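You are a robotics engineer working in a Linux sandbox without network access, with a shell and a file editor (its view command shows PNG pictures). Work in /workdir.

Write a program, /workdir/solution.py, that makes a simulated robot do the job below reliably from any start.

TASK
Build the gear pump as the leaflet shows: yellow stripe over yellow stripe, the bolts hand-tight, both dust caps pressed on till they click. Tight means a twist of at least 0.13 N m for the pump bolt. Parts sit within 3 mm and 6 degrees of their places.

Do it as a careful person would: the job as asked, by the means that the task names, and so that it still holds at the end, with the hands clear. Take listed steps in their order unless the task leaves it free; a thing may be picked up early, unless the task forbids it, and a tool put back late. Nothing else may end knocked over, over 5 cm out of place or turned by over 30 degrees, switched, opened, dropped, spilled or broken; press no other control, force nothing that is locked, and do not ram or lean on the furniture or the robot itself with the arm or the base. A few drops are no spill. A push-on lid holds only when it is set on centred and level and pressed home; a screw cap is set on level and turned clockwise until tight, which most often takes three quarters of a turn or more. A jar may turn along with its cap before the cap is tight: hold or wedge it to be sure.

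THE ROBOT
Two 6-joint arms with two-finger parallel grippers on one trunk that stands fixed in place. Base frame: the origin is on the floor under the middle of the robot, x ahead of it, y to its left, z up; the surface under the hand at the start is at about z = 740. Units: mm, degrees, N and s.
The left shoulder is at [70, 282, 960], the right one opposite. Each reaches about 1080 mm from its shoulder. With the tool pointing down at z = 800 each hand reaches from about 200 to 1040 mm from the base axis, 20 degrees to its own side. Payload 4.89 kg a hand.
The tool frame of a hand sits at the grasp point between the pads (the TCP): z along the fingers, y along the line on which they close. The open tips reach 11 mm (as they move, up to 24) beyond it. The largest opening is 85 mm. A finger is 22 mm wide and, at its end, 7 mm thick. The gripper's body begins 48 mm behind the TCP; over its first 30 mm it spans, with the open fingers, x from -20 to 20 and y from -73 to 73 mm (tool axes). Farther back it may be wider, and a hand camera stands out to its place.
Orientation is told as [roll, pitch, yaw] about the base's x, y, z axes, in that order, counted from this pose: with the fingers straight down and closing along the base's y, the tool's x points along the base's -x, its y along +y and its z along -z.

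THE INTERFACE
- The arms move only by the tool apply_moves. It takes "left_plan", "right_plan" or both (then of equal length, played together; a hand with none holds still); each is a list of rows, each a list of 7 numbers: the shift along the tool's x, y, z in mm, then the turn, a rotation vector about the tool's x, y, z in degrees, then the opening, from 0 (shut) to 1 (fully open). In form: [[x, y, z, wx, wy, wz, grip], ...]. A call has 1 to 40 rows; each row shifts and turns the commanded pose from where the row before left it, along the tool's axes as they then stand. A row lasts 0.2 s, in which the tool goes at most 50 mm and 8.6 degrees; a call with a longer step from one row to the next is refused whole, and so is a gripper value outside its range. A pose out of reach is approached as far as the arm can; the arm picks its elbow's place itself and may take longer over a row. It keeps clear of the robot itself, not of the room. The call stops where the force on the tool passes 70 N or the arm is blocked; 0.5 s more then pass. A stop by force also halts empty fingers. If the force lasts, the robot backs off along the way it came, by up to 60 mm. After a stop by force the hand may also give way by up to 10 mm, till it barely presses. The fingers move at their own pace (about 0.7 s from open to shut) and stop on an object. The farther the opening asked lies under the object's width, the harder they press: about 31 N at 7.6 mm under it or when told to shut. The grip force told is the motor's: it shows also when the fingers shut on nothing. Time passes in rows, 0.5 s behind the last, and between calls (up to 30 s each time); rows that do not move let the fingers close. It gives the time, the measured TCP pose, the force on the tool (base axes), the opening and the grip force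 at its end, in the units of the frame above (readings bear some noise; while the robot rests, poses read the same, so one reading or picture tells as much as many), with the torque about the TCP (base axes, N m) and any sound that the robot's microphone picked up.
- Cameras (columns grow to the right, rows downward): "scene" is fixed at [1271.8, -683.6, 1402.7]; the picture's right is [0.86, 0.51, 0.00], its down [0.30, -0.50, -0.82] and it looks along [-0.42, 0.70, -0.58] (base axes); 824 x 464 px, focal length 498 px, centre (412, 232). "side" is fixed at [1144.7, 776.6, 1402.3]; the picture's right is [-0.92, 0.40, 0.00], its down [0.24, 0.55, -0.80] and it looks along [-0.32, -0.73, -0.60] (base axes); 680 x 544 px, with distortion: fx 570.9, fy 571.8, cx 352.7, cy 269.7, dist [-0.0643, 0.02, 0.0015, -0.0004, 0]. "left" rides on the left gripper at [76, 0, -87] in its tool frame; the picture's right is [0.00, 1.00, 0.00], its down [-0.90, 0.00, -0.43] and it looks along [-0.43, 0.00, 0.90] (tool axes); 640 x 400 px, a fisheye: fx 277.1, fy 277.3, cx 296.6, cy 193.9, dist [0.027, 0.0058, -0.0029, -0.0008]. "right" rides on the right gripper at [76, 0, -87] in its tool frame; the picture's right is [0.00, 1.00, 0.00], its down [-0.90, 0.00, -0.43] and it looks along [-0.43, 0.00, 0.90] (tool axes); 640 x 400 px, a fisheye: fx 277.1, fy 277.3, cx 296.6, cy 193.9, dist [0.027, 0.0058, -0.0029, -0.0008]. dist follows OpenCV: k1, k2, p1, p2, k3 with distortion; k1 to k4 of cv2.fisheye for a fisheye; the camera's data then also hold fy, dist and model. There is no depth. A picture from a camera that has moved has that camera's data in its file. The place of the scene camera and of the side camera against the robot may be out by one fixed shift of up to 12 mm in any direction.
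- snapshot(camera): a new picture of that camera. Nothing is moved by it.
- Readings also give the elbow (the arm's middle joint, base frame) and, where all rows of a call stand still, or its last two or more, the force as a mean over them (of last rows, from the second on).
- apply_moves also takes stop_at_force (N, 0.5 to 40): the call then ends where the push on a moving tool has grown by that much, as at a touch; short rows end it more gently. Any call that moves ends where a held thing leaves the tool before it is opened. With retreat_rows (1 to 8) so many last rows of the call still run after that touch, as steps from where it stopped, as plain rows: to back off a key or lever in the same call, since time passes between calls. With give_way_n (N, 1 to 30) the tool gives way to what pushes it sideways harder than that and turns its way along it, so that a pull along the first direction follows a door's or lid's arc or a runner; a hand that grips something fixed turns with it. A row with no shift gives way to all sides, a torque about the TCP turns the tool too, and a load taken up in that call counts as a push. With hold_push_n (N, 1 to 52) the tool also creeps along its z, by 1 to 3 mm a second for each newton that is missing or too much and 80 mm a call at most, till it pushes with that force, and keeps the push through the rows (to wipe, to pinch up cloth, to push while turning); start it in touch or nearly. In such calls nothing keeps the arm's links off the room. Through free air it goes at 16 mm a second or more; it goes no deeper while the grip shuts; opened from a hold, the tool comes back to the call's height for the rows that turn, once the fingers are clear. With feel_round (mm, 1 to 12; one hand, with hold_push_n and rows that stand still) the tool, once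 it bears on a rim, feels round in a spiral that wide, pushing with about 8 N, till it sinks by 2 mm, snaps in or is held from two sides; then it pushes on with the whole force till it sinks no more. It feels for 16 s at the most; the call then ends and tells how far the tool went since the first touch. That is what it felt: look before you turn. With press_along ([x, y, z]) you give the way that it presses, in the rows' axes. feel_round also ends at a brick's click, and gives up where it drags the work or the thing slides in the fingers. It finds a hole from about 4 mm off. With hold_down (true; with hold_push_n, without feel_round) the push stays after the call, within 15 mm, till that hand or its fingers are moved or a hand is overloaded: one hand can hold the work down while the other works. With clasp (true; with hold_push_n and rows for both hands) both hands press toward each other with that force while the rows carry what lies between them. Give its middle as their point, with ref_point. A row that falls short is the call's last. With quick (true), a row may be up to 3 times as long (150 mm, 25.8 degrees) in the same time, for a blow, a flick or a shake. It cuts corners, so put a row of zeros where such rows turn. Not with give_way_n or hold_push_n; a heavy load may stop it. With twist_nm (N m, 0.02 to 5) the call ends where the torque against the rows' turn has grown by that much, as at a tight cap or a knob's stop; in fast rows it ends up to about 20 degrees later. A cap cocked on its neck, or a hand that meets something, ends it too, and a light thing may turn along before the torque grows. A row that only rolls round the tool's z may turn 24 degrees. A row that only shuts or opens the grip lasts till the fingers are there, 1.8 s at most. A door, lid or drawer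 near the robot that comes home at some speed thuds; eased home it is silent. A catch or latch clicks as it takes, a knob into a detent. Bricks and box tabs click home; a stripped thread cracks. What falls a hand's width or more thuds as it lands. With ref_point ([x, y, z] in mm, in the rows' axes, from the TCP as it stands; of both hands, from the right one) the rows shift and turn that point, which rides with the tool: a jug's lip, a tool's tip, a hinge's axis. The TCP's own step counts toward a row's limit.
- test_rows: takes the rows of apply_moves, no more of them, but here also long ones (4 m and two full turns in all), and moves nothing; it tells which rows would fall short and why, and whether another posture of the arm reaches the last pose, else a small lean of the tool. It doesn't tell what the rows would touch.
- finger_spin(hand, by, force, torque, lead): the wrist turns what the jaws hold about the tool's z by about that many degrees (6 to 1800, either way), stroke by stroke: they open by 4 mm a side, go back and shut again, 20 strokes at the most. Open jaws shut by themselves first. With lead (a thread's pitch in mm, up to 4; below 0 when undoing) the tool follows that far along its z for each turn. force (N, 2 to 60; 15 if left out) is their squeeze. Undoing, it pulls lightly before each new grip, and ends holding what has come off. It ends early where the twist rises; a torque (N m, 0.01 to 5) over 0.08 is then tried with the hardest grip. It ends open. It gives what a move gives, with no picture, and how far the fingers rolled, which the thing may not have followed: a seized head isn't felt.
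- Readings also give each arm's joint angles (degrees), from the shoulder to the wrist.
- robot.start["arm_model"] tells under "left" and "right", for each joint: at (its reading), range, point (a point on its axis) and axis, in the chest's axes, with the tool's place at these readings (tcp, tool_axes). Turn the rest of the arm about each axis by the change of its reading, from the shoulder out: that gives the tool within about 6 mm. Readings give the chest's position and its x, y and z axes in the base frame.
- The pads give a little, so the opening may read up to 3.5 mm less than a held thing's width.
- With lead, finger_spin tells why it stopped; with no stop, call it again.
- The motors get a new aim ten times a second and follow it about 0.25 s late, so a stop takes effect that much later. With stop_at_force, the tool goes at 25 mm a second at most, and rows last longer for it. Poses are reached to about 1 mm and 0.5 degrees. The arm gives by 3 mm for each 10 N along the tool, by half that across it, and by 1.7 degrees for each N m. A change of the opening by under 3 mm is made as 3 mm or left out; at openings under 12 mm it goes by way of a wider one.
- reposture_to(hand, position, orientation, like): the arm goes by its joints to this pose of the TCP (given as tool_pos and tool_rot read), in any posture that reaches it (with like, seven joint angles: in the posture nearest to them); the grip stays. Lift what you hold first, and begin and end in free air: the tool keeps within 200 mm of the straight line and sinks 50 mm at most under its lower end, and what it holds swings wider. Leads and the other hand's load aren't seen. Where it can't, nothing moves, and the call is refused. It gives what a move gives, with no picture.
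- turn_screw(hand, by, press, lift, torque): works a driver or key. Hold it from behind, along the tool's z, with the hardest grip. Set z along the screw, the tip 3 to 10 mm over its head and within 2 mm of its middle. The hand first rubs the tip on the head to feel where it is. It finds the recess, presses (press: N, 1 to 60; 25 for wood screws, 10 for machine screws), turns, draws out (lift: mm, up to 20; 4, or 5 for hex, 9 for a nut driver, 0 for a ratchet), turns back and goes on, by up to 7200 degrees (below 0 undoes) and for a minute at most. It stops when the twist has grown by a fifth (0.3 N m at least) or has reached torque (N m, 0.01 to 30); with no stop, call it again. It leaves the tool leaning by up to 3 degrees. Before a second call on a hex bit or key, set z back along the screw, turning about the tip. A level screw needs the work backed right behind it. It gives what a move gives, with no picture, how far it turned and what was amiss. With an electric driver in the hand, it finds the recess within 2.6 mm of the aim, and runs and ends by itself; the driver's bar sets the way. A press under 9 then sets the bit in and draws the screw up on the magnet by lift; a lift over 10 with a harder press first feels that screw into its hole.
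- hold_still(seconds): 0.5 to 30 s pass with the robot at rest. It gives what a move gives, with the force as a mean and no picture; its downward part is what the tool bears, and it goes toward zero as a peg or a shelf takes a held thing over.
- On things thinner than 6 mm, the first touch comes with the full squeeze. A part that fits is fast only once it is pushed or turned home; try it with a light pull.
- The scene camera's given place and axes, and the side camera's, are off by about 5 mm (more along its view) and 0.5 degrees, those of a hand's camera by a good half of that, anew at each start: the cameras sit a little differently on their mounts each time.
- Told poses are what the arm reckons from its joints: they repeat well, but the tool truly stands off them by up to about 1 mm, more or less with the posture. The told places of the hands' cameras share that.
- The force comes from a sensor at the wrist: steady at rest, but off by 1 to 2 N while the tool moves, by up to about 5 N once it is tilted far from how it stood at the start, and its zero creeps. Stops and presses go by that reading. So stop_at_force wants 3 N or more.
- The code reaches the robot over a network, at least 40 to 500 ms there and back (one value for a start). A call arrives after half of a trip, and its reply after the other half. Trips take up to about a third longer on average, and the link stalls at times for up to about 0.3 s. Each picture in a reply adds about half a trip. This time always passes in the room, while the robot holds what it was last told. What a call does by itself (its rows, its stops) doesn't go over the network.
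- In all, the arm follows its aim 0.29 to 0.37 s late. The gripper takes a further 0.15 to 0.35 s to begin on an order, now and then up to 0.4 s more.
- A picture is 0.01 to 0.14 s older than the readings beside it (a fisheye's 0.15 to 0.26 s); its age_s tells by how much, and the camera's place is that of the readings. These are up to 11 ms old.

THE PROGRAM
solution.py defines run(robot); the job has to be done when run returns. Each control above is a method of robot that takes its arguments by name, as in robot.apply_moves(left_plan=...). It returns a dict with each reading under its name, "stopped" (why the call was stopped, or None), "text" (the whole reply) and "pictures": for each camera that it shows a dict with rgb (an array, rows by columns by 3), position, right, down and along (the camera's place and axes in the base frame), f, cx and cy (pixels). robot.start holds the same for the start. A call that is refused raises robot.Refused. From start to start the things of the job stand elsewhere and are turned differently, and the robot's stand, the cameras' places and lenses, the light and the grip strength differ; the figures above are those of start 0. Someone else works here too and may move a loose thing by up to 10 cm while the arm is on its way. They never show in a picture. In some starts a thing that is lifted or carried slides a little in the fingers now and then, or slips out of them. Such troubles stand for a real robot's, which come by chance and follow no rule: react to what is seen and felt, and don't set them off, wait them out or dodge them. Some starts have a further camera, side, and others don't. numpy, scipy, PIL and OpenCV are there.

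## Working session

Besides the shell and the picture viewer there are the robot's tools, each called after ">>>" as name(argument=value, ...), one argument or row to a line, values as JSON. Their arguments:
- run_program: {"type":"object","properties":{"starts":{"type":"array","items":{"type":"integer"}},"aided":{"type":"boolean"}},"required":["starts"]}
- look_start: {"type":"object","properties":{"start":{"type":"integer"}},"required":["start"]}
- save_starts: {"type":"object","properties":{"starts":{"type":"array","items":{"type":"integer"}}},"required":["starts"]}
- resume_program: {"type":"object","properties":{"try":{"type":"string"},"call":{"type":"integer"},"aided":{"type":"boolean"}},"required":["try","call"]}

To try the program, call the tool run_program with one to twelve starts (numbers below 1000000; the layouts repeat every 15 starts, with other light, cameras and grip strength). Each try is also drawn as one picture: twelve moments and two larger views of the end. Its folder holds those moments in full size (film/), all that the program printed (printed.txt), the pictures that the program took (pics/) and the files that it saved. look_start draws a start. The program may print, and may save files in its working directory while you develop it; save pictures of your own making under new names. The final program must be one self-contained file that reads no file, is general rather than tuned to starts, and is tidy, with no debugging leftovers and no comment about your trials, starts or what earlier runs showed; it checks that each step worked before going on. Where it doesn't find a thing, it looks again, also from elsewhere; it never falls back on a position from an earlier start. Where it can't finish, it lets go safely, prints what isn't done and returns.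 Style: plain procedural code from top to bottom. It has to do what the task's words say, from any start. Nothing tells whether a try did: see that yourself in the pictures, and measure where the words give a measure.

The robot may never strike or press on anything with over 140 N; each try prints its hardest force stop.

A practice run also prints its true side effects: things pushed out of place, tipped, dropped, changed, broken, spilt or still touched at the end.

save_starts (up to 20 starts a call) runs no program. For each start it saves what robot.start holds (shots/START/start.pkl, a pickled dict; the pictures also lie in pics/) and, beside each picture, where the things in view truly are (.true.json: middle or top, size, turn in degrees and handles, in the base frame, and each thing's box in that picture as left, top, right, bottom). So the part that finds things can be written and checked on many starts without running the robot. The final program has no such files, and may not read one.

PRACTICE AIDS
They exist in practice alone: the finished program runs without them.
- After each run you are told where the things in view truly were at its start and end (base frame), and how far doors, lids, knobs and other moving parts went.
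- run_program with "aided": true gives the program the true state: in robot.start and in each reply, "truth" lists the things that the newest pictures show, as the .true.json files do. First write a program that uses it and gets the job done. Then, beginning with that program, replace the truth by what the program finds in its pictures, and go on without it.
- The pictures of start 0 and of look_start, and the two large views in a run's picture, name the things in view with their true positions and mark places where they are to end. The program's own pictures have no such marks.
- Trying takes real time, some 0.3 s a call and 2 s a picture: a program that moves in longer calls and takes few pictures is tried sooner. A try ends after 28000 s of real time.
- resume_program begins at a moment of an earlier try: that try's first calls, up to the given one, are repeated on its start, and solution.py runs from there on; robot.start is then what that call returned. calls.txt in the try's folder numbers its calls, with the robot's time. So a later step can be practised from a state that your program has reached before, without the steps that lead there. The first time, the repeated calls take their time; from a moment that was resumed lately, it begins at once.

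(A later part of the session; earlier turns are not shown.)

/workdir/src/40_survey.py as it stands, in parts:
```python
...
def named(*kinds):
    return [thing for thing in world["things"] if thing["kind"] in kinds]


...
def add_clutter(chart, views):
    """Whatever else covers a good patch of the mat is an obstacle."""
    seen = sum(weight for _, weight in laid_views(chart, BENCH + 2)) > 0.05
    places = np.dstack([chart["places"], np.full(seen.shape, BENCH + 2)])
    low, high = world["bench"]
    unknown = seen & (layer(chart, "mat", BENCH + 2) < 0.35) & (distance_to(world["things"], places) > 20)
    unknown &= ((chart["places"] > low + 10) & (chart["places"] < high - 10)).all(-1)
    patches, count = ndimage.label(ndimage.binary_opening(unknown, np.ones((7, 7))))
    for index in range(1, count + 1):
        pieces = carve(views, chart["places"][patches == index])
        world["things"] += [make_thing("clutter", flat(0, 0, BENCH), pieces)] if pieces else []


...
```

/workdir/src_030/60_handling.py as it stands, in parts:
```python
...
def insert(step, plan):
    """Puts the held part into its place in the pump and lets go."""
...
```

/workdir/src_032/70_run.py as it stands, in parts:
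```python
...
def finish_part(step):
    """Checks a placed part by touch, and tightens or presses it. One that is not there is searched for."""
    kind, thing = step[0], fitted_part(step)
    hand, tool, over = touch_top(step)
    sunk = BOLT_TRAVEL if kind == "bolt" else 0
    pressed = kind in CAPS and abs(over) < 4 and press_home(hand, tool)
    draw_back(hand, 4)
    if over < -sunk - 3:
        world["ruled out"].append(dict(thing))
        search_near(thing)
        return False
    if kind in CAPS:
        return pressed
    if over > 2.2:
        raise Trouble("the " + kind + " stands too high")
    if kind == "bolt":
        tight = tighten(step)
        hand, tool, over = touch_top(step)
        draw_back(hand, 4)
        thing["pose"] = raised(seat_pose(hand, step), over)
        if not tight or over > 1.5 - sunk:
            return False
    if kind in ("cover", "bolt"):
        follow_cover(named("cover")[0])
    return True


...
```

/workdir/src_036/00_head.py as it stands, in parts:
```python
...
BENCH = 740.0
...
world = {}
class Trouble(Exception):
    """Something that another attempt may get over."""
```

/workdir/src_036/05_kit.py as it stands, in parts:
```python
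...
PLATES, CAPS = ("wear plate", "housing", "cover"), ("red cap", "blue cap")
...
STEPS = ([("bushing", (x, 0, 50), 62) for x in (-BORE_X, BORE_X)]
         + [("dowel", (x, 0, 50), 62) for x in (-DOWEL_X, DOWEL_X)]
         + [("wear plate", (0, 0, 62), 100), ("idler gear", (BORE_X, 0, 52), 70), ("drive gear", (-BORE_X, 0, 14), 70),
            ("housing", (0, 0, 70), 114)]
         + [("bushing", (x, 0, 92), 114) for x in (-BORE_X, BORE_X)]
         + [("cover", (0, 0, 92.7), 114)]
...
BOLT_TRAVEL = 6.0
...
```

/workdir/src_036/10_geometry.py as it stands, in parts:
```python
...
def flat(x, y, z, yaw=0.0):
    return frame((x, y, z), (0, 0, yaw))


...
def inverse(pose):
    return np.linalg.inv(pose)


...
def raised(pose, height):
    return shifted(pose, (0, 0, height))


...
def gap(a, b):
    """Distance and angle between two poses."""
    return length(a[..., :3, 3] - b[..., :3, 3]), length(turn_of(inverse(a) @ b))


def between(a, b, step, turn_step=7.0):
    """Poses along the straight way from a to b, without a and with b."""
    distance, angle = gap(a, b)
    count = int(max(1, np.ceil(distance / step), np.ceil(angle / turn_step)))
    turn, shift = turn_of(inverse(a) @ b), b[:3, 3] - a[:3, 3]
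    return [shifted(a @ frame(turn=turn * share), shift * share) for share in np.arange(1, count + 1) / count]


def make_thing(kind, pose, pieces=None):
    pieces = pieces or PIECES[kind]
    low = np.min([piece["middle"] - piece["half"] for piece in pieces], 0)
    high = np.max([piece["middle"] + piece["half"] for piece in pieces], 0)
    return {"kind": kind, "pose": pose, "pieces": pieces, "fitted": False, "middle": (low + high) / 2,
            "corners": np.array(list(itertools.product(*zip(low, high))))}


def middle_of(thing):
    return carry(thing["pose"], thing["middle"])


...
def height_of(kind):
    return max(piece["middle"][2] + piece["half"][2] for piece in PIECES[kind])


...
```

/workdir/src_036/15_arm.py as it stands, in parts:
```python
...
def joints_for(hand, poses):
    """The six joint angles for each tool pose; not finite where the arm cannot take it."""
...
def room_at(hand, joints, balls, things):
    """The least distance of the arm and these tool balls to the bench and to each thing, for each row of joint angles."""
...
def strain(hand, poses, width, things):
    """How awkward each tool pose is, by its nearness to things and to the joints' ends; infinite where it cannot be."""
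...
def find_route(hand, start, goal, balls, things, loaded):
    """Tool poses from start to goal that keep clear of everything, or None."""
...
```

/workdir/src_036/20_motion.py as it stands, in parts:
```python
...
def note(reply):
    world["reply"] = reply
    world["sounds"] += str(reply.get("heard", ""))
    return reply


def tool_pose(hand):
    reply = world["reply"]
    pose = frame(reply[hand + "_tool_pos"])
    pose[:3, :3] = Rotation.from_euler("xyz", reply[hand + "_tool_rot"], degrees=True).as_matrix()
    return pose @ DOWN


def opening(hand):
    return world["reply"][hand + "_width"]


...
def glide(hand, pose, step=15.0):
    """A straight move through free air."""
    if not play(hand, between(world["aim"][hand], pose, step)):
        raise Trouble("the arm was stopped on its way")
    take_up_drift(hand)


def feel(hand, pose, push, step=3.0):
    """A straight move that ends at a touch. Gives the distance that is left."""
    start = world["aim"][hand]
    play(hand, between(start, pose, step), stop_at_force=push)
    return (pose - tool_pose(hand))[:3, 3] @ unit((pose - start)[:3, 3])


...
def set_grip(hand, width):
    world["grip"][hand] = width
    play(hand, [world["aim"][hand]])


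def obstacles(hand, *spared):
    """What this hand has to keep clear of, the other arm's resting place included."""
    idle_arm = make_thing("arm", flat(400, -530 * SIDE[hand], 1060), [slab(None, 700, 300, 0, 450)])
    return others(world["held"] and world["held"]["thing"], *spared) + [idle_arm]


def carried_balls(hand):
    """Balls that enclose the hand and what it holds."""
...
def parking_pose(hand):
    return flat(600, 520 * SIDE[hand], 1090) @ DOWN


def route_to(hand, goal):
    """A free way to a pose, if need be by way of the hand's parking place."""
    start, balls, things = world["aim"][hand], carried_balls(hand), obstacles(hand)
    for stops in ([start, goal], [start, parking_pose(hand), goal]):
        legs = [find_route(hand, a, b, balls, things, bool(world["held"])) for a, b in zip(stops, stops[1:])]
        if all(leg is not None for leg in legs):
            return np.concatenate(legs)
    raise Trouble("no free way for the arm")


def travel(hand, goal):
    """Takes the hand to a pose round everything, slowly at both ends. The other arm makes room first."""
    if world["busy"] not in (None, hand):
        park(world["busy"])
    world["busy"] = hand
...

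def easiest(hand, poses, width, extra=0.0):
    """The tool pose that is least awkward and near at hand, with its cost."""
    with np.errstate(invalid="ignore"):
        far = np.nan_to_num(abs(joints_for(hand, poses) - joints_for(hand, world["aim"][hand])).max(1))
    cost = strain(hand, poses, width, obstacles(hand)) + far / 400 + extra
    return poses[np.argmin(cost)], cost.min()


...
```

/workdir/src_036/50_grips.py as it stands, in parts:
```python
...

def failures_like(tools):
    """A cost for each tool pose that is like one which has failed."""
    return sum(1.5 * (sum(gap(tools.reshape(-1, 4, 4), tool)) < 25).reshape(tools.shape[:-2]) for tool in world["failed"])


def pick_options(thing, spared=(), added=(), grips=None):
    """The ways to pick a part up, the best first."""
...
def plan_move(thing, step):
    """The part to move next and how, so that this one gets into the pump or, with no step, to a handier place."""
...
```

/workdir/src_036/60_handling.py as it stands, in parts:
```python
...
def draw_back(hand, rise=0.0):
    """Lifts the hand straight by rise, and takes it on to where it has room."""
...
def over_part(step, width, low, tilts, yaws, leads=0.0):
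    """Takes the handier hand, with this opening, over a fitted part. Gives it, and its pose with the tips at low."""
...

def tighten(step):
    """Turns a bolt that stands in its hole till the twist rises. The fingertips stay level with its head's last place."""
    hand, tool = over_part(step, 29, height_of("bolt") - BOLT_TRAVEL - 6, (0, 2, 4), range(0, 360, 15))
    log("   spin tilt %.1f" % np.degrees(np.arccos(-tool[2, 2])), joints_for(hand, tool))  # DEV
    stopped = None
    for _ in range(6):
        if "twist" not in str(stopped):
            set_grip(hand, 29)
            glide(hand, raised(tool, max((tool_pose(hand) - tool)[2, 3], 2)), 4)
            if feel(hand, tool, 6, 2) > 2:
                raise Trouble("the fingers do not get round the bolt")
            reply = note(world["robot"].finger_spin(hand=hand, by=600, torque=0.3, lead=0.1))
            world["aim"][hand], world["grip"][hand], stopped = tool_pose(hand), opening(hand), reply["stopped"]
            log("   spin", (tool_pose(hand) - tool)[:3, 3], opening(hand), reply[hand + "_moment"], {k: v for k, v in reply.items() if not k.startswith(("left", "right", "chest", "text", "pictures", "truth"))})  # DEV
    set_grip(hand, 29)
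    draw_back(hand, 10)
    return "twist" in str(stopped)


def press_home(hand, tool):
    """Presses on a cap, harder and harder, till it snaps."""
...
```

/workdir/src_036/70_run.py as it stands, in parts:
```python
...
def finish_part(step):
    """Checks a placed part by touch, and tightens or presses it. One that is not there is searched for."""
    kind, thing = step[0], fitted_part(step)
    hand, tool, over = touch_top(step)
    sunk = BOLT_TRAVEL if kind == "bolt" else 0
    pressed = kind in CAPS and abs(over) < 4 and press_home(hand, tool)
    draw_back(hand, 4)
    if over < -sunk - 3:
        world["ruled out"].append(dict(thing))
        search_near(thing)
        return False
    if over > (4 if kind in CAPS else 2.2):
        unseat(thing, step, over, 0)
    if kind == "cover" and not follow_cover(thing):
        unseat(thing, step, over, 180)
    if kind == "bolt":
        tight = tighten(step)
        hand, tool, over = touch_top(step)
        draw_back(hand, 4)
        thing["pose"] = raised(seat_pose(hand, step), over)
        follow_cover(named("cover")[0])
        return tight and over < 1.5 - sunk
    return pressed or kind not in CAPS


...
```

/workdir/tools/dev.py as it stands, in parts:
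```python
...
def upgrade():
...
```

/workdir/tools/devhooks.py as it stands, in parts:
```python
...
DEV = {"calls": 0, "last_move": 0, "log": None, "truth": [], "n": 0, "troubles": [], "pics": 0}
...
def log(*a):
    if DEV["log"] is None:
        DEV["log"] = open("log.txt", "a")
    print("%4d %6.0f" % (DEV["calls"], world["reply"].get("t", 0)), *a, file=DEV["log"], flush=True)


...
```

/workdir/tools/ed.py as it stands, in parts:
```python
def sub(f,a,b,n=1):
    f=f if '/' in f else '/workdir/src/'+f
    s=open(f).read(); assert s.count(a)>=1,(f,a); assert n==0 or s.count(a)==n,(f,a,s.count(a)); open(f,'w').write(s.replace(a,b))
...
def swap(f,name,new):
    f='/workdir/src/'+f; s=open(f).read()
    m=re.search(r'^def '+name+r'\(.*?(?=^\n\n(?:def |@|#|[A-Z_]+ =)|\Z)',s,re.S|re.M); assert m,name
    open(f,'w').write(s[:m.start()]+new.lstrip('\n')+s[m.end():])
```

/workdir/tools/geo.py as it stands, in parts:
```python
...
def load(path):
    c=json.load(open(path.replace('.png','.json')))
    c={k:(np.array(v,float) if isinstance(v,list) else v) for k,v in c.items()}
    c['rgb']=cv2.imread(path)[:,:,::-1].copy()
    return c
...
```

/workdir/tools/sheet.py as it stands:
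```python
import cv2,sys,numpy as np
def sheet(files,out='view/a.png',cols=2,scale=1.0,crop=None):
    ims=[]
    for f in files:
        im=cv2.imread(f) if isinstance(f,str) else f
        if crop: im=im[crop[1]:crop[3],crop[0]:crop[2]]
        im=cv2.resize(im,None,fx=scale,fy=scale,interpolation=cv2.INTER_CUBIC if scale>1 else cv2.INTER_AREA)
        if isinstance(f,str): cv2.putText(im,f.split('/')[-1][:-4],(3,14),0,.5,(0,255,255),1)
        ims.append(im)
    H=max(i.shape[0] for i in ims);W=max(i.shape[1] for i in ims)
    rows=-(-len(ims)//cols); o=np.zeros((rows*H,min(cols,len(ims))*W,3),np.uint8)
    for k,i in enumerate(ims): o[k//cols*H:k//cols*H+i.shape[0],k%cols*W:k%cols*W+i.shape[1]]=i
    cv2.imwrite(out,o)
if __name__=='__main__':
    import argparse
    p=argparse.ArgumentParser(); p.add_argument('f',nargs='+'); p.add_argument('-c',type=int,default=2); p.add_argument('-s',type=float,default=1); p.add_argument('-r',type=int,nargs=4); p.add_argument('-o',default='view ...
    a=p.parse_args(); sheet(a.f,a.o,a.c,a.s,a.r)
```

```bash
cd /workdir; grep -H "no free way" runs/03[0-5]_*/log.txt runs/036*/printed.txt | cut -c1-170 | awk -F: '{print $1}' | sort | uniq -c; grep -h "no free way" runs/03[0-5]_*/log.txt | cut -c13-150 | sort | uniq -c; echo; grep -h "map clutter" runs/034_*/log.txt | cut -c13-80 | head -40; cat tools/dev.py | head -60
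```

```text
      2 runs/031_start45/log.txt
      3 runs/031_start53/log.txt
      1 runs/033_start69/log.txt
      2 runs/035_start96/log.txt
      2   TROUBLE no free way for the arm @ place_part>move_part>fit>pick>close_in>travel
      2   TROUBLE no free way for the arm @ place_part>move_part>fit>travel>route_to
      3   TROUBLE no free way for the arm @ place_part>search_everywhere>confirm>looks_at>travel
      1   TROUBLE no free way for the arm @ recover>search_near>confirm>looks_at>travel>route_to

  map clutter [ 509.  -575.   864.5] 0 0.00
  map clutter [512.  569.  864.5] 0 0.00
  map clutter [ 510.  -576.   864.5] 0 0.00
  map clutter [512.  570.  864.5] 0 0.00
  map clutter [513.  676.  864.5] 0 0.00
  map clutter [ 513.  -451.   861.5] 0 0.00
  map clutter [ 510.  -574.   864.5] 0 0.00
  map clutter [513.  567.  864.5] 0 0.00
  map clutter [ 520.  -689.   864.5] 0 0.00
  map clutter [513.  403.  855.5] 0 0.00
  map clutter [514.  490.  807.5] 0 0.00
  map clutter [ 520.  -692.   864.5] 0 0.00
  map clutter [516.  496.  807.5] 0 0.00
  map clutter [517.  402.  852.5] 0 0.00
  map clutter [514.  629.  864.5] 0 0.00
  map clutter [ 514.  -516.   864.5] 0 0.00
"""offline access to the program's parts"""
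import glob, json, os, sys, pickle, time
import numpy as np, cv2
np.set_printoptions(precision=2,suppress=True,linewidth=150)
sys.path.insert(0,'/workdir/tools')
from sheet import sheet
for f in sorted(glob.glob('/workdir/src/[0-9]*.py')): exec(compile(open(f).read(),f,'exec'))
world.update(mount={'left':np.eye(4),'right':np.eye(4)},things=[],held=None,busy=None,sounds='',pump={});world['ruled out']=[];world['failed']=[]
def log(*a): print(*a)
def keep_view(*a): pass
NOM=np.eye(4); NOM[:3]=np.array([[0,1,0],[-.9030,0,-.4297],[-.4297,0,.9030],[76.2,0,-86.9]]).T
def loadview(path,width=85):
    c=json.load(open(path.replace('.png','.json'))); c['rgb']=cv2.imread(path)[:,:,::-1].copy()
    T=np.eye(4); T[:3]=np.array([c[k] for k in ('right','down','along','position')]).T
    v=make_view('left' if 'left' in path else 'right',c,T@np.linalg.inv(NOM),width); v['raw']=c['rgb']; v['path']=path
    return v
def overlay(view,items,scale=5,size=None,px=200):
    uv=np.vstack([project(view,carry(p,o[:,:3])) for p,o in items]); c=(uv.min(0)+uv.max(0))/2
    h=size or int((uv.max(0)-uv.min(0)).max()/2+8); scale=scale if size else px/h
    M=np.array([[scale,0,-(c[0]-h)*scale],[0,scale,-(c[1]-h)*scale]])
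    im=cv2.warpAffine(np.ascontiguousarray(view['raw'][:,:,::-1]),M,(int(2*h*scale),int(2*h*scale)),flags=cv2.INTER_CUBIC)
    for q in uv@M[:,:2].T+M[:,2]: cv2.circle(im,(int(round(q[0])),int(round(q[1]))),1,(255,0,255),-1)
    return im
NAMES={'bronze bushing':'bushing','dowel pin':'dowel','gear housing':'housing','pump cover':'cover','blue dust cap':'blue cap','red dust cap':'red cap','pump bolt':'bolt'}
def truths(s):
    return [dict(t,name=NAMES.get(t['name'],t['name'])) for t in json.load(open(f'/workdir/shots/{s%15}/pics/000_scene.true.json'))['things']]
def upgrade():
    for t in world["things"]:
        if t["kind"] == "base":
            t["pieces"] = PIECES["base"]
        if "floor" in t and "on" not in t:
            t.update(make_rest(t["way"], t["floor"], named("tall rack")[0] if t["floor"] > BENCH + 20 and not t["fitted"] else None))
    if not named("rail"):
        world["things"] += [make_thing("rail", flat(x, 0, BENCH), [slab(None, 70, 1800, 0, 88)]) for x in world["bench"][:, 0] + (-45, 45)]
```

```bash
cd /workdir; grep -n -B8 -A6 "no free way" runs/033_start69/log.txt runs/035_start96/log.txt | grep -v guess | cut -c1-230; grep -n "no free way" runs/031_start45/log.txt runs/031_start53/log.txt | cut -c1-200; cat src/35_finding.py
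```

```text
runs/033_start69/log.txt-292- 476    918    circle [ 0.13 -0.04 22.37] [-0.1  0.   1.7]
runs/033_start69/log.txt-293- 478    920    felt left 19.4 force [ 0.4 -0.1  0.9] moment [ 0.16 -0.04  0.  ] off [ 0.25 -0.04] stopped in row 5 (left hand): the force on the tool changed by as much as was asked; the commanded pose
runs/033_start69/log.txt-294- 479    924    circle [ 0.05  0.36 22.57] [ 0.8 -0.8  1.9]
runs/033_start69/log.txt-295- 481    926    felt left 19.5 force [ 0.5 -0.1  1.4] moment [ 0.12 -0.06  0.01] off [0.31 0.49] stopped in row 5 (left hand): the force on the tool changed by as much as was asked; the commanded pose n
runs/033_start69/log.txt-296- 482    930    circle [ 0.01 -0.11 22.37] [ 0.7 -0.4  1.4]
runs/033_start69/log.txt-297- 483    933   TROUBLE the wear plate does not go in @ place_part>move_part>fit
runs/033_start69/log.txt-298- 487    945    felt left -0.1 force [0.1 0.  1.4] moment [ 0.17 -0.11  0.03] off [ 1.1 -0.8] stopped in row 16 (left hand): the force on the tool changed by as much as was asked; the commanded pose now
runs/033_start69/log.txt:300: 502    981   TROUBLE no free way for the arm @ recover>search_near>confirm>looks_at>travel>route_to
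runs/033_start69/log.txt-301- 503   1000   GAVE UP
runs/033_start69/log.txt-302- 503   1000   TROUBLE too many attempts at the wear plate @ build>do_step>do_step
runs/033_start69/log.txt-303- 505   1008 END 13 left; pics 99 cpu 118
--
runs/035_start96/log.txt-193- 705   1345    close in 55.0 upright [742.93 -52.57 751.  ] moved 0.8 0.2 true [743. -52. 751.] tilt 180
runs/035_start96/log.txt-196- 708   1350    close in 22 upright [742.91 -52.33 751.  ] moved 1.1 0.1 true [743. -52. 751.] tilt 180
runs/035_start96/log.txt-197- 710   1354    gripped 58.0 [-0.5  0.   0.2]
runs/035_start96/log.txt-198- 712   1355    fit gripped [ 0.04 -0.52  0.02] share 0.84
runs/035_start96/log.txt-199- 712   1355    slip [0.05 0.03 0.38] [ 0.09 -0.   -0.25]
runs/035_start96/log.txt:200: 713   1356   TROUBLE no free way for the arm @ place_part>move_part>fit>travel>route_to
runs/035_start96/log.txt-201- 717   1392    felt left -0.0 force [ 0.2 -0.6  1. ] moment [ 0.13 -0.03  0.08] off [-0.07  0.02] stopped in row 17 (right hand): the force on the tool changed by as much as was asked; the commanded po
--
runs/035_start96/log.txt-220- 741   1432    close in 55.0 upright [743.68 -52.34 751.  ] moved 0.2 0.0 true [744. -52. 751.] tilt 180
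runs/035_start96/log.txt-223- 744   1436    close in 22 upright [743.69 -51.88 751.  ] moved 0.3 0.0 true [744. -52. 751.] tilt 180
runs/035_start96/log.txt-224- 746   1441    gripped 58.0 [ 0.2 -0.1  0.1]
runs/035_start96/log.txt-225- 748   1442    fit gripped [-0.03  0.06  0.  ] share 0.88
runs/035_start96/log.txt-226- 748   1442    slip [-0.6  -0.07  0.52] [-0.09  0.1   0.08]
runs/035_start96/log.txt:227: 749   1443   TROUBLE no free way for the arm @ place_part>move_part>fit>travel>route_to
runs/035_start96/log.txt-228- 753   1477    felt left -0.1 force [-0.4 -0.5  1.2] moment [ 0.08 -0.02  0.03] off [0.15 0.44] stopped in row 17 (right hand): the force on the tool changed by as much as was asked; the commanded pose
runs/031_start45/log.txt:201: 623   1270   TROUBLE no free way for the arm @ place_part>search_everywhere>confirm>looks_at>travel
runs/031_start45/log.txt:203: 791   1605   TROUBLE no free way for the arm @ place_part>search_everywhere>confirm>looks_at>travel
runs/031_start53/log.txt:159: 592   1250   TROUBLE no free way for the arm @ place_part>search_everywhere>confirm>looks_at>travel
runs/031_start53/log.txt:189: 803   1671   TROUBLE no free way for the arm @ place_part>move_part>fit>pick>close_in>travel
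runs/031_start53/log.txt:191: 804   1688   TROUBLE no free way for the arm @ place_part>move_part>fit>pick>close_in>travel


# ---------------------------------------------------------------- finding things

def make_chart(views, low, high, cell):
    """A grid over the bench on which the views are laid, height by height."""
    xs, ys = (np.arange(a, b, cell, dtype=np.float32) for a, b in zip(low, high))
    return {"views": [dict(view, free=view["free"].copy()) for view in views], "cell": cell, "layers": {},
            "places": np.stack(np.meshgrid(xs, ys, indexing="ij"), -1)}


def blank_out(chart, things):
    """Takes known things out of the chart's views, so that they are not mistaken for others."""
    chart["layers"].clear()
    for thing in things:
        for piece in thing["pieces"] if thing["kind"] != "rail" else []:
            rim = rim_of(piece, 12)[0]
            points = carry(thing["pose"], np.vstack([rim + end * piece["half"][2] * UP for end in (1, -1)]))
            for view in chart["views"] if piece["colour"] != "orange" else []:
                ahead = unit(points - eye_of(view)) @ camera_pose(view)[:3, 2] > 0.2
                if ahead.sum() > 2:
                    hull = cv2.convexHull(project(view, points[ahead]).round().astype(np.int32))
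                    cv2.fillConvexPoly(view["free"], hull, 0)
                    cv2.polylines(view["free"], [hull], True, 0, 3)


def laid_views(chart, z):
    """For each view its colours at the chart's places at this height, and how much they count."""
    points = np.dstack([chart["places"], np.full(chart["places"].shape[:2], z, np.float32)])
    for view in chart["views"]:
        pixels, ray = project(view, points), eye_of(view).astype(np.float32) - points
        reach = length(ray)
        yield sample(view["rgb"], pixels), sample(view["free"], pixels) * np.maximum(ray[..., 2] / reach, 0) ** 3 * (300 / reach) ** 2


def layer(chart, colour, z):
    """How much of a colour the views show at each place at this height."""
    if (colour, z) not in chart["layers"] and colour == "no mat":
        chart["layers"][colour, z] = 1 - np.max([(weight > 0) * likeness(rgb, "mat") for rgb, weight in laid_views(chart, z)], 0)
    if (colour, z) not in chart["layers"]:
        total, weights = 0, 0.02
        for rgb, weight in laid_views(chart, z):
            total, weights = total + weight * likeness(rgb, colour), weights + weight
        chart["layers"][colour, z] = total / weights
    return chart["layers"][colour, z]


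@functools.cache
def marks_of(kind, way, cell, bore_weight=0.0):
    """A thing from above: for each colour, places (x, y, z, weight) that have it and, weighted below 0, that do not."""
    rest = resting(kind, way)
    thing = make_thing(kind, rest)
    corners = carry(rest, thing["corners"])
    low, high = corners.min(0) - (5 * cell + 8, 5 * cell + 8, 0), corners.max(0) + (5 * cell + 8, 5 * cell + 8, 0)
    grid = np.stack(np.meshgrid(*(np.arange(a + cell / 4, b, cell / 2) for a, b in zip(low[:2], high[:2])), indexing="ij"), -1)
    top, owner = np.full(grid.shape[:2], -1.0), np.full(grid.shape[:2], -1)
    for z in np.arange(0.1, high[2] + 1, max(1.0, cell / 2)):
        local = carry(inverse(rest), np.dstack([grid, np.full(grid.shape[:2], z)]))
        for index, piece in enumerate(thing["pieces"]):
            inside = piece_distance(piece, local) < cell / 8
            if index == 0 and way == ("upside down" if kind in CAPS else "upright"):
                for x, y, radius in HOLES.get(kind, []):
                    inside &= np.hypot(local[..., 0] - x, local[..., 1] - y) > radius
            top[inside], owner[inside] = z, index
    marks = {}
    for colour in {piece["colour"] for piece in thing["pieces"]} - {None}:
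        own = np.isin(owner, [i for i, piece in enumerate(thing["pieces"]) if piece["colour"] == colour])
        if own.sum() < 12:
            continue
        away, nearest = ndimage.distance_transform_edt(~own, cell / 2, return_indices=True)
        round_about = (away > 1 + cell / 2) & (away < 6 + 2 * cell) & ((owner < 0) | (colour in ("yellow", "slate")))
        bore = round_about & ndimage.binary_fill_holes(own)
        weight = own / own.sum() - round_about / round_about.sum() - bore_weight * bore / max(bore.sum(), 1)
        marks[colour] = np.dstack([grid, top[tuple(nearest)], weight])[weight != 0]
    return marks


def evidence(thing, views, screens):
    """How well the views show a resting part's colours where they belong, and not round about."""
    placing, scores = thing["pose"] @ inverse(resting(thing["kind"], thing["way"])), []
    for colour, rows in marks_of(thing["kind"], thing["way"], *((3.0, 0) if thing["kind"] in PLATES else (1.5, 0.5))).items():
        points, total, seen = carry(placing, rows[:, :3]), 0, 0
        for view in views:
            pixels = project(view, points)
            shows = sample(view["free"], pixels)
            shows[rows[:, 3] > 0] &= in_sight(points[rows[:, 3] > 0] + UP, eye_of(view), screens)
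            total, seen = total + shows * likeness(sample(view["rgb"], pixels), colour), seen + shows.astype(int)
        body, about = np.maximum(rows[:, 3], 0), np.maximum(-rows[:, 3], 0)
        if body @ (seen > 0) > 0.25:
            scores.append(body @ total / (body @ seen) - about.sum() * (about @ total) / (about @ seen + 1e-6))
    return np.exp(np.mean(np.log(np.maximum(scores, 0.01)))) if scores else 0.0


def matches(chart, kind, way, floor):
    """Poses at which the chart shows this thing resting on this floor, with their scores, the best first."""
    rest, cell = resting(kind, way), chart["cell"]
    marks = marks_of(kind, way, cell)
    upright_rod = PIECES[kind][0]["corner"] == PIECES[kind][0]["half"][0] and way != "lying"
    one_way = kind in ("cover", "bolt", "drive gear")
    yaws = [0] if upright_rod else np.arange(0, 360 if one_way else 180, 9 if kind in COUNTS else 3)
    scores, rung = [], 4 * cell
    for yaw in yaws:
        score = 1.0
        for colour, rows in marks.items():
            cells = np.round(carry(flat(0, 0, 0, yaw), rows[:, :3])[:, :2] / cell).astype(int)
            levels = rung * np.round((floor + rows[:, 2] - 2) / rung) + 2
            reach, total = abs(cells).max(), 0
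            for z in np.unique(levels):
                kernel = np.zeros((2 * reach + 1, 2 * reach + 1), np.float32)
                np.add.at(kernel, tuple((cells[levels == z] + reach).T), rows[levels == z, 3])
                total = total + cv2.filter2D(layer(chart, colour, z), -1, kernel, borderType=cv2.BORDER_CONSTANT)
            score = score * np.maximum(total, 0.01) ** (1 / len(marks))
        scores.append(score)
    best, which = np.max(scores, 0), np.argmax(scores, 0)
    peaks = np.argwhere((best == ndimage.maximum_filter(best, int(14 / cell) | 1)) & (best > 0.1))
    found = [(float(best[i, j]), flat(*chart["places"][i, j], floor, yaws[which[i, j]]) @ rest) for i, j in peaks]
    return sorted(found, key=lambda match: -match[0])
```

```bash
cd /workdir; sed -n 186,201p runs/035_start96/log.txt | grep -v guess | cut -c1-200; cat > tools/t60.py <<'EOF'
import sys; sys.path.insert(0,'/workdir/tools')
exec(open('/workdir/tools/dev.py').read())
s=pickle.load(open(sorted(glob.glob('/workdir/runs/035_start96/s070*.pkl'))[0],'rb'))
print(sorted(glob.glob('/workdir/runs/035_start96/s070*.pkl')))
world.update(s['state']); upgrade()
thing=named('housing')[0]
_,plan=plan_move(thing,STEPS[7])
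hand=plan['hand']; print(hand,plan['cost'],plan['move'].__name__)
step=STEPS[7]; seat=plan['to']; rise=step[2]-step[1][2]
world['held']={'thing':thing,'pose':inverse(plan['grip']['tool']),'grip':plan['grip']}
world['reply']={hand+'_width':58.0}; world['grip'][hand]=0
start=raised(plan['tool'],3); goal=raised(seat,rise+13)@plan['grip']['tool']
balls,things=carried_balls(hand),obstacles(hand)
print(joints_for(hand,start),joints_for(hand,goal))
names=['bench']+[t['kind'] for t in things]
for up in (0,5,10,20,30,45,60,80,100):
    for nm,p in (('start',start),('goal',goal)):
        j=joints_for(hand,raised(p,up))[None]; r=room_at(hand,j,balls,things)[:,0]
        print(nm,up,[(n,round(x,1)) for n,x in zip(names,r) if x<25])
for up in (0,10,20,40,60):
    t=time.time(); r=find_route(hand,raised(start,up),goal,balls,things,True); print(up,r is not None,time.time()-t)
EOF
python tools/t60.py
```

```text
 701   1330    found housing upright 740.0 [742.69 -53.37 751.  ] axis [-0. -0.  1.] merit 0.74 share 0.98 False true [743. -52. 751.] tilt 180
 701   1330   plan housing [742.69 -53.37 751.  ] upright fit right tilt 20 cost 1.9  [859.73   0.16 810.18]
 705   1345    close in 55.0 upright [742.93 -52.57 751.  ] moved 0.8 0.2 true [743. -52. 751.] tilt 180
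 708   1350    close in 22 upright [742.91 -52.33 751.  ] moved 1.1 0.1 true [743. -52. 751.] tilt 180
 710   1354    gripped 58.0 [-0.5  0.   0.2]
 712   1355    fit gripped [ 0.04 -0.52  0.02] share 0.84
 712   1355    slip [0.05 0.03 0.38] [ 0.09 -0.   -0.25]
 713   1356   TROUBLE no free way for the arm @ place_part>move_part>fit>travel>route_to
 717   1392    felt left -0.0 force [ 0.2 -0.6  1. ] moment [ 0.13 -0.03  0.08] off [-0.07  0.02] stopped in row 17 (right hand): the force on the tool changed by as much as was asked; the commanded p
['/workdir/runs/035_start96/s0701.pkl', '/workdir/runs/035_start96/s0705.pkl', '/workdir/runs/035_start96/s0708.pkl']Traceback (most recent call last):
  File "/workdir/tools/t60.py", line 6, in <module>
    thing=named('housing')[0]
          ~~~~~~~~~~~~~~~~^^^
IndexError: list index out of range
```

```bash
cd /workdir; sed -i "s/s070\*.pkl'))\[0\]/s070*.pkl'))[1]/" tools/t60.py; python tools/t60.py
```

```text
['/workdir/runs/035_start96/s0701.pkl', '/workdir/runs/035_start96/s0705.pkl', '/workdir/runs/035_start96/s0708.pkl']
right 1.734539522115673 fit
[  24.56   52.79   72.59  129.12  109.66 -101.01] [ 13.8   60.33  38.22 103.48  70.59 104.57]
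start 0 [('bench', np.float64(3.0)), ('base', np.float64(13.7)), ('tall rack', np.float64(7.4)), ('blue cap', np.float64(-3.0))]
goal 0 [('idler gear', np.float64(13.0)), ('drive gear', np.float64(13.0))]
start 5 [('bench', np.float64(8.0)), ('base', np.float64(13.7)), ('tall rack', np.float64(7.4)), ('blue cap', np.float64(-7.8)), ('bolt', np.float64(24.9))]
goal 5 [('idler gear', np.float64(18.0)), ('drive gear', np.float64(18.0))]
start 10 [('bench', np.float64(13.0)), ('base', np.float64(14.6)), ('tall rack', np.float64(7.4)), ('blue cap', np.float64(-5.0)), ('bolt', np.float64(25.0))]
goal 10 [('idler gear', np.float64(23.0)), ('drive gear', np.float64(23.0))]
start 20 [('bench', np.float64(23.0)), ('base', np.float64(20.2)), ('tall rack', np.float64(7.4)), ('blue cap', np.float64(5.0))]
goal 20 []
start 30 [('tall rack', np.float64(7.4)), ('blue cap', np.float64(15.0))]
goal 30 []
start 45 [('tall rack', np.float64(7.4))]
goal 45 []
start 60 [('tall rack', np.float64(8.0))]
goal 60 []
start 80 [('tall rack', np.float64(24.2))]
goal 80 []
start 100 []
goal 100 []
0 False 17.28473711013794
10 True 0.798607349395752
20 True 0.8289694786071777
40 True 0.7857885360717773
60 True 0.7378859519958496
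```

```bash
cd /workdir; ls runs/033_start69/s04[89]* runs/033_start69/s05*; sed -n 298,301p runs/033_start69/log.txt | cut -c1-200; cat > tools/t61.py <<'EOF'
import sys; sys.path.insert(0,'/workdir/tools')
exec(open('/workdir/tools/dev.py').read())
fs=sorted(glob.glob('/workdir/runs/033_start69/s0*.pkl'))
for f in fs[-5:]:
    s=pickle.load(open(f,'rb')); print(f,s['hand'],s['tool'][:3,3],s['tool'][:3,2],joints_for(s['hand'],s['tool']))
world.update(s['state']); upgrade()
for t in world['things']: print(t['kind'],middle_of(t))
print([ (t['name'],t['centre']) for t in (s['truth'].get('things') if isinstance(s['truth'],dict) else s['truth']) if 'wear' in t['name']])
EOF
python tools/t61.py
```

```text
runs/033_start69/s0493.pkl
runs/033_start69/s0496.pkl
runs/033_start69/s0499.pkl
runs/033_start69/s0502.pkl
 487    945    felt left -0.1 force [0.1 0.  1.4] moment [ 0.17 -0.11  0.03] off [ 1.1 -0.8] stopped in row 16 (left hand): the force on the tool changed by as much as was asked; the commanded pose no
 499    977       guess wear plate upright 740.0 [ 629.3 -237.8  744. ] 23 ev 0.83 share 0.98
 502    981   TROUBLE no free way for the arm @ recover>search_near>confirm>looks_at>travel>route_to
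 503   1000   GAVE UP
/workdir/runs/033_start69/s0463.pkl left [859.4  49.  872.7] [-0.  0. -1.] [ 16.17  63.71  31.17  94.75  90.07 -73.83]
/workdir/runs/033_start69/s0493.pkl left [ 589.5 -247.4  939.7] [ 0.2   0.05 -0.98] [  45.47   52.04   46.05  103.98  100.36 -119.86]
/workdir/runs/033_start69/s0496.pkl left [ 470.6 -279.3  859. ] [ 0.79  0.22 -0.57] [  63.89   56.26   68.73  140.18  143.64 -108.62]
/workdir/runs/033_start69/s0499.pkl left [ 629.7 -136.9  917.4] [-0.   -0.5  -0.86] [ 26.59  38.61  80.47 133.59  63.22 -60.14]
/workdir/runs/033_start69/s0502.pkl left [ 613.4 -247.4  832. ] [ 0.18  0.1  -0.98] [  44.66   60.82   44.63  108.85  101.52 -105.6 ]
rail [401.   0. 784.]
rail [1283.    0.  784.]
leaflet foot [540.07  80.33 743.  ]
leaflet [549.06  80.53 877.  ]
base [859.39  49.23 770.41]
low rack [770.23 253.75 762.5 ]
tall rack [ 750.17 -165.48  770.  ]
housing [985.75 203.92 751.  ]
cover [867.56 245.92 761.  ]
plate stand [ 835.62 -232.79  744.25]
clutter [511.  628.  864.5]
clutter [ 513.  -512.   864.5]
idler gear [ 750.67 -181.48  813.  ]
dowel [860.14   3.68 815.02]
red cap [706.7  253.83 749.  ]
blue cap [699.31 165.95 749.  ]
bushing [860.14  34.18 800.02]
bushing [860.14  65.18 800.02]
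bushing [982.71 -18.81 750.  ]
bolt [993.17 416.31 747.78]
bolt [700.74  21.63 747.78]
bolt [680.43 351.77 747.78]
bolt [878.02 348.9  747.78]
drive gear [ 851.45 -337.72  790.  ]
bushing [844.18  51.24 811.41]
dowel [859.3   95.23 814.41]
[('wear plate', [630.0, -237.0, 744.0])]
```

```bash
cd /workdir; cp -r src src_043; cat tools/ed.py; cat src/30_camera.py | sed -n 60,166p; grep -rh "too hard" runs/03[6-9]*/calls.txt runs/04*/log.txt runs/03[0-9]*/log.txt 2>/dev/null | cut -c1-260 | head -5
```

```text
def sub(f,a,b,n=1):
    f=f if '/' in f else '/workdir/src/'+f
    s=open(f).read(); assert s.count(a)>=1,(f,a); assert n==0 or s.count(a)==n,(f,a,s.count(a)); open(f,'w').write(s.replace(a,b))
import re
def swap(f,name,new):
    f='/workdir/src/'+f; s=open(f).read()
    m=re.search(r'^def '+name+r'\(.*?(?=^\n\n(?:def |@|#|[A-Z_]+ =)|\Z)',s,re.S|re.M); assert m,name
    open(f,'w').write(s[:m.start()]+new.lstrip('\n')+s[m.end():])
    return np.exp(-0.5 * (tint / (0.06 + 0.2 * vivid) ** 2 + (shade / (0.4 + 0.5 * vivid)) ** 2))


# ---------------------------------------------------------------- fitting outlines

def in_sight(points, eye, screens):
    """Whether nothing of these things stands between each point and the eye."""
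    rays = points[:, None] + unit(eye - points)[:, None] * np.r_[1.5, 3:60:2.0, 60:120:6.0][:, None]
    return distance_to(screens, rays, 5.0).min(1) > -0.3


def outline_of(thing, pose, eye, screens):
    """The thing's edges that show from the eye, in its own frame: points and their tangents."""
    local = carry(inverse(pose), eye)
    points, tangents = [], []
    for piece in thing["pieces"]:
        if not piece["edged"]:
            continue
        rim, outward = rim_of(piece, np.clip(piece["half"][:2].max() / 3, 2, 5) if piece["half"].max() < 100 else 15)
        facing = (unit(local - rim) * outward).sum(1) > 0.15
        for end in (1, -1):
            edge = rim + end * piece["half"][2] * UP
            face_shows = end * (local[2] - edge[0, 2]) > 0
            shows = facing | face_shows
            shows &= (distance_to([dict(thing, pose=np.eye(4))], edge + 0.4 * (outward + end * UP)) > 0.2) | (piece["half"][2] < 1)
            points.append((edge - piece["chamfer"] * (outward if face_shows else end * UP))[shows])
            tangents.append(np.cross(UP, outward)[shows])
        if piece["corner"] == piece["half"][0]:
            way = (local - piece["middle"]) * (1, 1, 0)
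            sine, spacing = min(piece["corner"] / length(way), 1.0), 2.5 * length(local - piece["middle"]) / length(way)
            along = np.arange(spacing / 2 - piece["half"][2], piece["half"][2] - spacing / 3, spacing)[:, None] * UP
            for side in (1, -1):
                graze = sine * unit(way) + side * np.sqrt(1 - sine ** 2) * np.cross(UP, unit(way))
                points.append(piece["middle"] + piece["corner"] * graze + along)
                tangents.append(np.tile(UP, (len(along), 1)))
    body = thing["pieces"][0]
    face = body["middle"][2] + np.sign(local[2] - body["middle"][2]) * body["half"][2]
    for x, y, radius in [] if thing["kind"] in CAPS and face > 0 else HOLES.get(thing["kind"], []):
        ways = ring(1, int(np.clip(3 * radius, 16, 36)))
        edge = (x, y, face) + radius * ways
        shows = np.all([np.hypot(edge[:, 0] - a, edge[:, 1] - b) > r - 0.1 for a, b, r in HOLES[thing["kind"]]], 0)
        points.append(edge[shows])
        tangents.append(np.cross(UP, ways)[shows])
    points, tangents = np.vstack(points), np.vstack(tangents)
    shows = in_sight(carry(pose, points), eye, [dict(thing, pose=pose)] + screens)
    return points[shows], tangents[shows]


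def find_edges(view, pose, outline, span):
    """For each outline point the nearest strong edge across it: place, normal, weight, and whether it is in view."""
    points = carry(pose, outline[0])
    pixels = project(view, points)
    normal = unit(project(view, points + 0.1 * outline[1] @ pose[:3, :3].T) - pixels)[:, ::-1] * (1, -1)
    offsets = np.arange(-span - 1, span + 1.01, 0.5)
    probes = pixels[:, None] + offsets[None, :, None] * normal[:, None]
    slope = sample(view["rgb"], probes - 0.6 * normal[:, None]) - sample(view["rgb"], probes + 0.6 * normal[:, None])
    fall = length(slope) + 3 * slope.std(2)
    peak = (fall[:, 1:-1] >= fall[:, :-2]) & (fall[:, 1:-1] >= fall[:, 2:])
    best = 1 + np.argmax(peak * np.sqrt(fall[:, 1:-1]) * np.exp(-0.5 * (offsets[1:-1] / span) ** 2), 1)
    each = np.arange(len(best))
    before, top, after = fall[each, best - 1], fall[each, best], fall[each, best + 1]
    offset = offsets[best] + 0.25 * np.clip((before - after) / np.minimum(before - 2 * top + after, -1e-6), -1, 1)
    seen = sample(view["free"], np.stack([pixels, pixels + offset[:, None] * normal], 1)).min(1) > 0
    weight = seen * peak[each, best - 1] * np.clip((top - 0.04) / 0.15, 0, 1)
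    return pixels + offset[:, None] * normal, normal, weight, seen


def fit_edges(thing, scene, spread, spans, screens=()):
    """Fits the numbers that scene(numbers) turns into pairs of a view and the thing's pose.

    Gives the numbers and the share of the visible outline that lies on an edge."""
    spread = np.array(spread, float)
    x = np.zeros(len(spread))
    for span in spans:
        pairs = scene(x * spread)
        outlines = [outline_of(thing, pose, eye_of(view), list(screens)) for view, pose in pairs]
        used = [i for i, outline in enumerate(outlines) if len(outline[0])]
        if not used:
            return x * spread, 0.0
        edges = {i: find_edges(*pairs[i], outlines[i], span) for i in used}
        weight, seen = (np.concatenate([edges[i][column] for i in used]) for column in (2, 3))

        def misses(numbers):
            moved = scene(numbers * spread)
            return np.concatenate([((project(moved[i][0], carry(moved[i][1], outlines[i][0])) - edges[i][0]) * edges[i][1]).sum(1)
                                   for i in used])

        miss = misses(x)
        slopes = np.stack([(misses(x + 0.01 * step) - miss) / 0.01 for step in np.eye(len(x))], 1)
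        change = np.zeros(len(x))
        for _ in range(8):
            trust = weight / (1 + ((miss + slopes @ change) / (0.3 * span)) ** 2)
            change = -np.linalg.solve(slopes.T @ (trust[:, None] * slopes) + 2 * np.eye(len(x)), slopes.T @ (trust * miss) + 2 * x)
        x = x + change
    on_edge = (weight > 0.3) & (abs(miss + slopes @ change) < 1.2)
    return x * spread, on_edge.sum() / max(seen.sum(), 0.3 * len(seen), 12)


def fit_resting(thing, views, screens, spread=3.0, lift=0.01, spans=(5, 3, 2, 1.5)):
    """The pose of a thing at rest that suits these views best, and how well it does. Lift frees its height and lean."""

    def pose_for(numbers):
        return shifted(turned(thing["pose"], numbers[3:], middle_of(thing)), numbers[:3])

    numbers, share = fit_edges(thing, lambda numbers: [(view, pose_for(numbers)) for view in views],
                               (spread, spread, lift, lift, lift, spread), spans, screens)
    return pose_for(numbers), share
 562   1360    !! finger_spin stopped: it turns too hard, or the strokes slip, at about 0.27 N m heard: None 
 570   1395    !! finger_spin stopped: it turns too hard, or the strokes slip, at about 0.27 N m heard: None 
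 557   1406    !! finger_spin stopped: it turns too hard, or the strokes slip, at about 0.28 N m heard: None 
 559   1437    !! finger_spin stopped: it turns too hard, or the strokes slip, at about 0.27 N m heard: None 
```

```bash
cd /workdir; cat > /tmp/e1.py <<'EOF'
import sys; sys.path.insert(0,'/workdir/tools')
from ed import *
swap('20_motion.py','route_to','''
def route_to(hand, goal):
    """A free way to a pose, if need be straight up at first or by way of the hand's parking place."""
    start, balls, things = world["aim"][hand], carried_balls(hand), obstacles(hand)
    choices = [[start, goal], [start, parking_pose(hand), goal]]
    if np.isfinite(strain(hand, raised(start, 25)[None], opening(hand), things)[0]):
        choices.insert(1, [raised(start, 25), goal])
    for stops in choices:
        legs = [find_route(hand, a, b, balls, things, bool(world["held"])) for a, b in zip(stops, stops[1:])]
        if all(leg is not None for leg in legs):
            return np.concatenate([[start, *between(start, stops[0], 3)], *legs])
    world["failed"].append(goal)
    raise Trouble("no free way for the arm")
''')
sub('50_grips.py','''def failures_like(tools):
    """A cost for each tool pose that is like one which has failed."""
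    return sum(1.5 * (sum(gap(tools.reshape(-1, 4, 4), tool)) < 25).reshape(tools.shape[:-2]) for tool in world["failed"])


''','')
sub('20_motion.py','''def easiest(hand''','''def failures_like(tools):
    """A cost for each tool pose that is like one which has failed."""
    return sum(1.5 * (sum(gap(tools.reshape(-1, 4, 4), tool)) < 25).reshape(tools.shape[:-2]) for tool in world["failed"])


def easiest(hand''')
sub('20_motion.py','obstacles(hand)) + far / 400 + extra','obstacles(hand)) + far / 400 + failures_like(poses) + extra')
sub('40_survey.py','''    """Whatever else covers a good patch of the mat is an obstacle."""''','''    """Whatever else covers a good patch of the mat is an obstacle, unless it may be a plate that is still missing."""''')
sub('40_survey.py','''        world["things"] += [make_thing("clutter", flat(0, 0, BENCH), pieces)] if pieces else []''',
'''        if pieces and (2 * pieces[-1]["half"][2] > 70 or len(named(*PLATES)) == len(PLATES)):
            world["things"].append(make_thing("clutter", flat(0, 0, BENCH), pieces))''')
swap('60_handling.py','tighten','''
def tighten(step):
    """Turns a bolt that stands in its hole till the twist rises. The fingertips stay level with its head's last place."""
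    hand, tool = over_part(step, 29, height_of("bolt") - BOLT_TRAVEL - 6, (0, 2, 4), range(0, 360, 15))
    log("   spin tilt %.1f" % np.degrees(np.arccos(-tool[2, 2])), joints_for(hand, tool))  # DEV
    for _ in range(6):
        set_grip(hand, 29)
        glide(hand, raised(tool, max((tool_pose(hand) - tool)[2, 3], 2)), 4)
        if feel(hand, tool, 6, 2) > 2:
            raise Trouble("the fingers do not get round the bolt")
        reply = note(world["robot"].finger_spin(hand=hand, by=600, torque=0.3, lead=0.1))
        world["aim"][hand], world["grip"][hand] = tool_pose(hand), opening(hand)
        log("   spin", (tool_pose(hand) - tool)[:3, 3], opening(hand), reply[hand + "_moment"], {k: v for k, v in reply.items() if not k.startswith(("left", "right", "chest", "text", "pictures", "truth"))})  # DEV
        tight = any(words in str(reply["stopped"]) for words in ("twist", "too hard"))
        if tight:
            break
    set_grip(hand, 29)
    draw_back(hand, 10)
    return tight
''')
sub('70_run.py','''        return tight and over < 1.5 - sunk
    return pressed or kind not in CAPS''','''        if not tight or over > 1.5 - sunk:
            raise Trouble("the bolt is not tight on the cover")
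    if kind in CAPS and not pressed:
        raise Trouble("the " + kind + " has not clicked")
    return True''')
EOF
python /tmp/e1.py; grep -h "spin" runs/034_start7[5-9]/log.txt | grep -v "!!\|tilt" | cut -c1-220 | head -12; cat tools/t43.py; cat tools/t40.py | head -50
```

```text
 412    853    spin [ 0.41  0.53 -2.27] 29.2 [0.06, -0.05, 0.03] {'stopped': None, 't': 853.4, 'fingers rolled': 600.0, 'strokes': 5}
 416    899    spin [-0.19  0.73 -0.67] 29.2 [0.08, 0.06, 0.02] {'stopped': None, 't': 899.1, 'fingers rolled': 600.0, 'strokes': 5}
 420    931    spin [ 0.61  0.23 -1.07] 28.9 [0.07, 0.04, 0.02] {'stopped': 'the twist at the wrist rose to the torque asked for', 't': 931.0, 'fingers rolled': 250.0, 'strokes': 4}
 458   1050    spin [-0.07  0.11 -0.91] 29.2 [0.01, -0.09, -0.02] {'stopped': None, 't': 1049.8, 'fingers rolled': 600.0, 'strokes': 5}
 462   1095    spin [ 0.23 -0.09 -1.51] 25.8 [0.05, -0.08, -0.02] {'stopped': None, 't': 1094.7, 'fingers rolled': 600.0, 'strokes': 5}
 466   1127    spin [-0.17  0.51 -1.41] 25.8 [0.01, -0.09, -0.04] {'stopped': 'the twist at the wrist rose to the torque asked for', 't': 1127.0, 'fingers rolled': 224.0, 'strokes': 4}
 504   1244    spin [ 0.2  -0.06 -2.51] 29.2 [0.03, -0.02, -0.03] {'stopped': None, 't': 1243.6, 'fingers rolled': 600.0, 'strokes': 5}
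 508   1289    spin [ 0.6  -0.56 -1.41] 29.2 [0.02, 0.01, -0.04] {'stopped': None, 't': 1289.1, 'fingers rolled': 600.0, 'strokes': 5}
 512   1321    spin [ 0.3   0.44 -1.51] 29.9 [0.02, -0.07, -0.04] {'stopped': 'the twist at the wrist rose to the torque asked for', 't': 1320.7, 'fingers rolled': 250.0, 'strokes': 4}
 566   1473    spin [1.11 0.04 0.53] 28.9 [0.16, 0.16, 0.01] {'stopped': None, 't': 1473.0, 'fingers rolled': 600.0, 'strokes': 5}
 570   1518    spin [ 1.11  0.04 -2.67] 25.8 [0.05, 0.07, 0.02] {'stopped': None, 't': 1518.2, 'fingers rolled': 600.0, 'strokes': 5}
 574   1550    spin [ 0.91 -0.06 -1.07] 25.8 [0.11, 0.01, 0.04] {'stopped': 'the twist at the wrist rose to the torque asked for', 't': 1549.9, 'fingers rolled': 250.0, 'strokes': 4}
"""outcomes of the injected drops"""
import sys; sys.path.insert(0,'/workdir/tools')
from rec import *
from t40 import events
ims=[]
for run in sorted(os.path.basename(d) for d in glob.glob('/workdir/runs/'+sys.argv[1]+'*')):
    inj=[l for l in open(f'/workdir/runs/{run}/log.txt') if 'INJECT' in l]
    ev=events(run)
    for n,kind in ev:
        vs=after(run,n,6); T=[t for v in vs for t in v['truth'] if t['name']==kind]
        if not T: print(run,n,kind,'no truth'); continue
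        t=T[-1]; P=world['pump']['left']; l=[l for l in inj if abs(int(l.split()[0])-n)<4]
        print(run[4:],n,kind,'from',l and l[0].split('pump')[1].strip(),'to',carry(inverse(P),t['centre']).round(),'yaw %.0f'%((t['yaw']-yaw_of(P)+180)%360-180),'tilt',t['tilt'],'LAST' if (n,kind)==ev[-1] else '')
        if (n,kind)==ev[-1]:
            v=min(vs[:3],key=lambda v:length(project(v,np.array([t['centre']]))[0]-v['centre']))
            im=crop(v,np.array(t['centre']),110,300)[0]; cv2.putText(im,run[9:],(3,15),0,0.5,(255,255,255)); ims.append(im)
while len(ims)%4: ims.append(0*ims[0])
cv2.imwrite('view/a.png',np.vstack([np.hstack(ims[i:i+4]) for i in range(0,len(ims),4)]))
"""replays the recorded searches after drops with the present finder"""
import sys; sys.path.insert(0,'/workdir/tools')
from rec import *
import dev
dev.log=lambda *a:None
def events(run):
    L=[l for l in open(f'/workdir/runs/{run}/log.txt') if 'guess' not in l]; kind=None; out=[]
    for l in L:
        m=re.search(r'plan (?:drag )?([a-z ]+) \[([^\]]*)\]',l)
        if m: kind=m.group(1)
        if 'TROUBLE' in l and ('stopped on its way' in l and ('fit>travel' in l or 'set_down>travel' in l) or 'left the fingers' in l): out.append((int(l.split()[0]),kind))
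    return out
def tru(views,kind,p):
    T=[t for v in views for t in v['truth'] if t['name']==kind]
    return min(T,key=lambda t:length(np.array(t['centre'])-p)) if T else None
def aim_of(v,d): return carry(v['tool'],(0,0,d))
def desc(g,views):
    t=tru(views,g['kind'],middle_of(g)); e=middle_of(g)-t['centre'] if t else np.full(3,99.)
    tilt=np.degrees(np.arccos(np.clip(g['pose'][2,2],-1,1)))
    return '%s%s f%d m%.2f s%.2f e%s t%.0f/%s'%(g['way'][:3],'*' if g['fitted'] else '',g['floor']-740,g['merit'],g['share'],e.round(1) if length(e)<30 else 'FALSE',tilt,t and t['tilt'])
if __name__=='__main__':
  for run in sorted(os.path.basename(d) for a in sys.argv[1:] for d in glob.glob('/workdir/runs/'+a+'*')):
    for n,kind in events(run):
        if os.environ.get('K') and kind not in os.environ['K']: continue
        vs=after(run,n,6); upgrade(); t0=time.time()
        if len(vs)<6: continue
        mid=aim_of(vs[0],200); G=likeliest(all_guesses(kind,vs[:3],mid,260)); places=[]
        for g in G:
            if len(places)<3 and all(length(middle_of(g)-middle_of(o))>30 for o in places): places.append(g)
        t1=time.time(); close=length(aim_of(vs[3],90)-aim_of(vs[4],90))<5
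        near=[g for g in places if length((middle_of(g)-aim_of(vs[3],90))[:2])<70]; b=best_guess(near[0],vs[3:]) if close and near else None
        print(run[-2:],n,kind,'|',' | '.join(re.sub(r' s\S+ e\[.*?\] t\S+',' ok',re.sub(r' s\S+ eFALSE.*',' X',desc(g,vs))) for g in places),'=>',b and desc(b,vs),'%.0f+%.0fs'%(t1-t0,time.time()-t1),flush=True)
```

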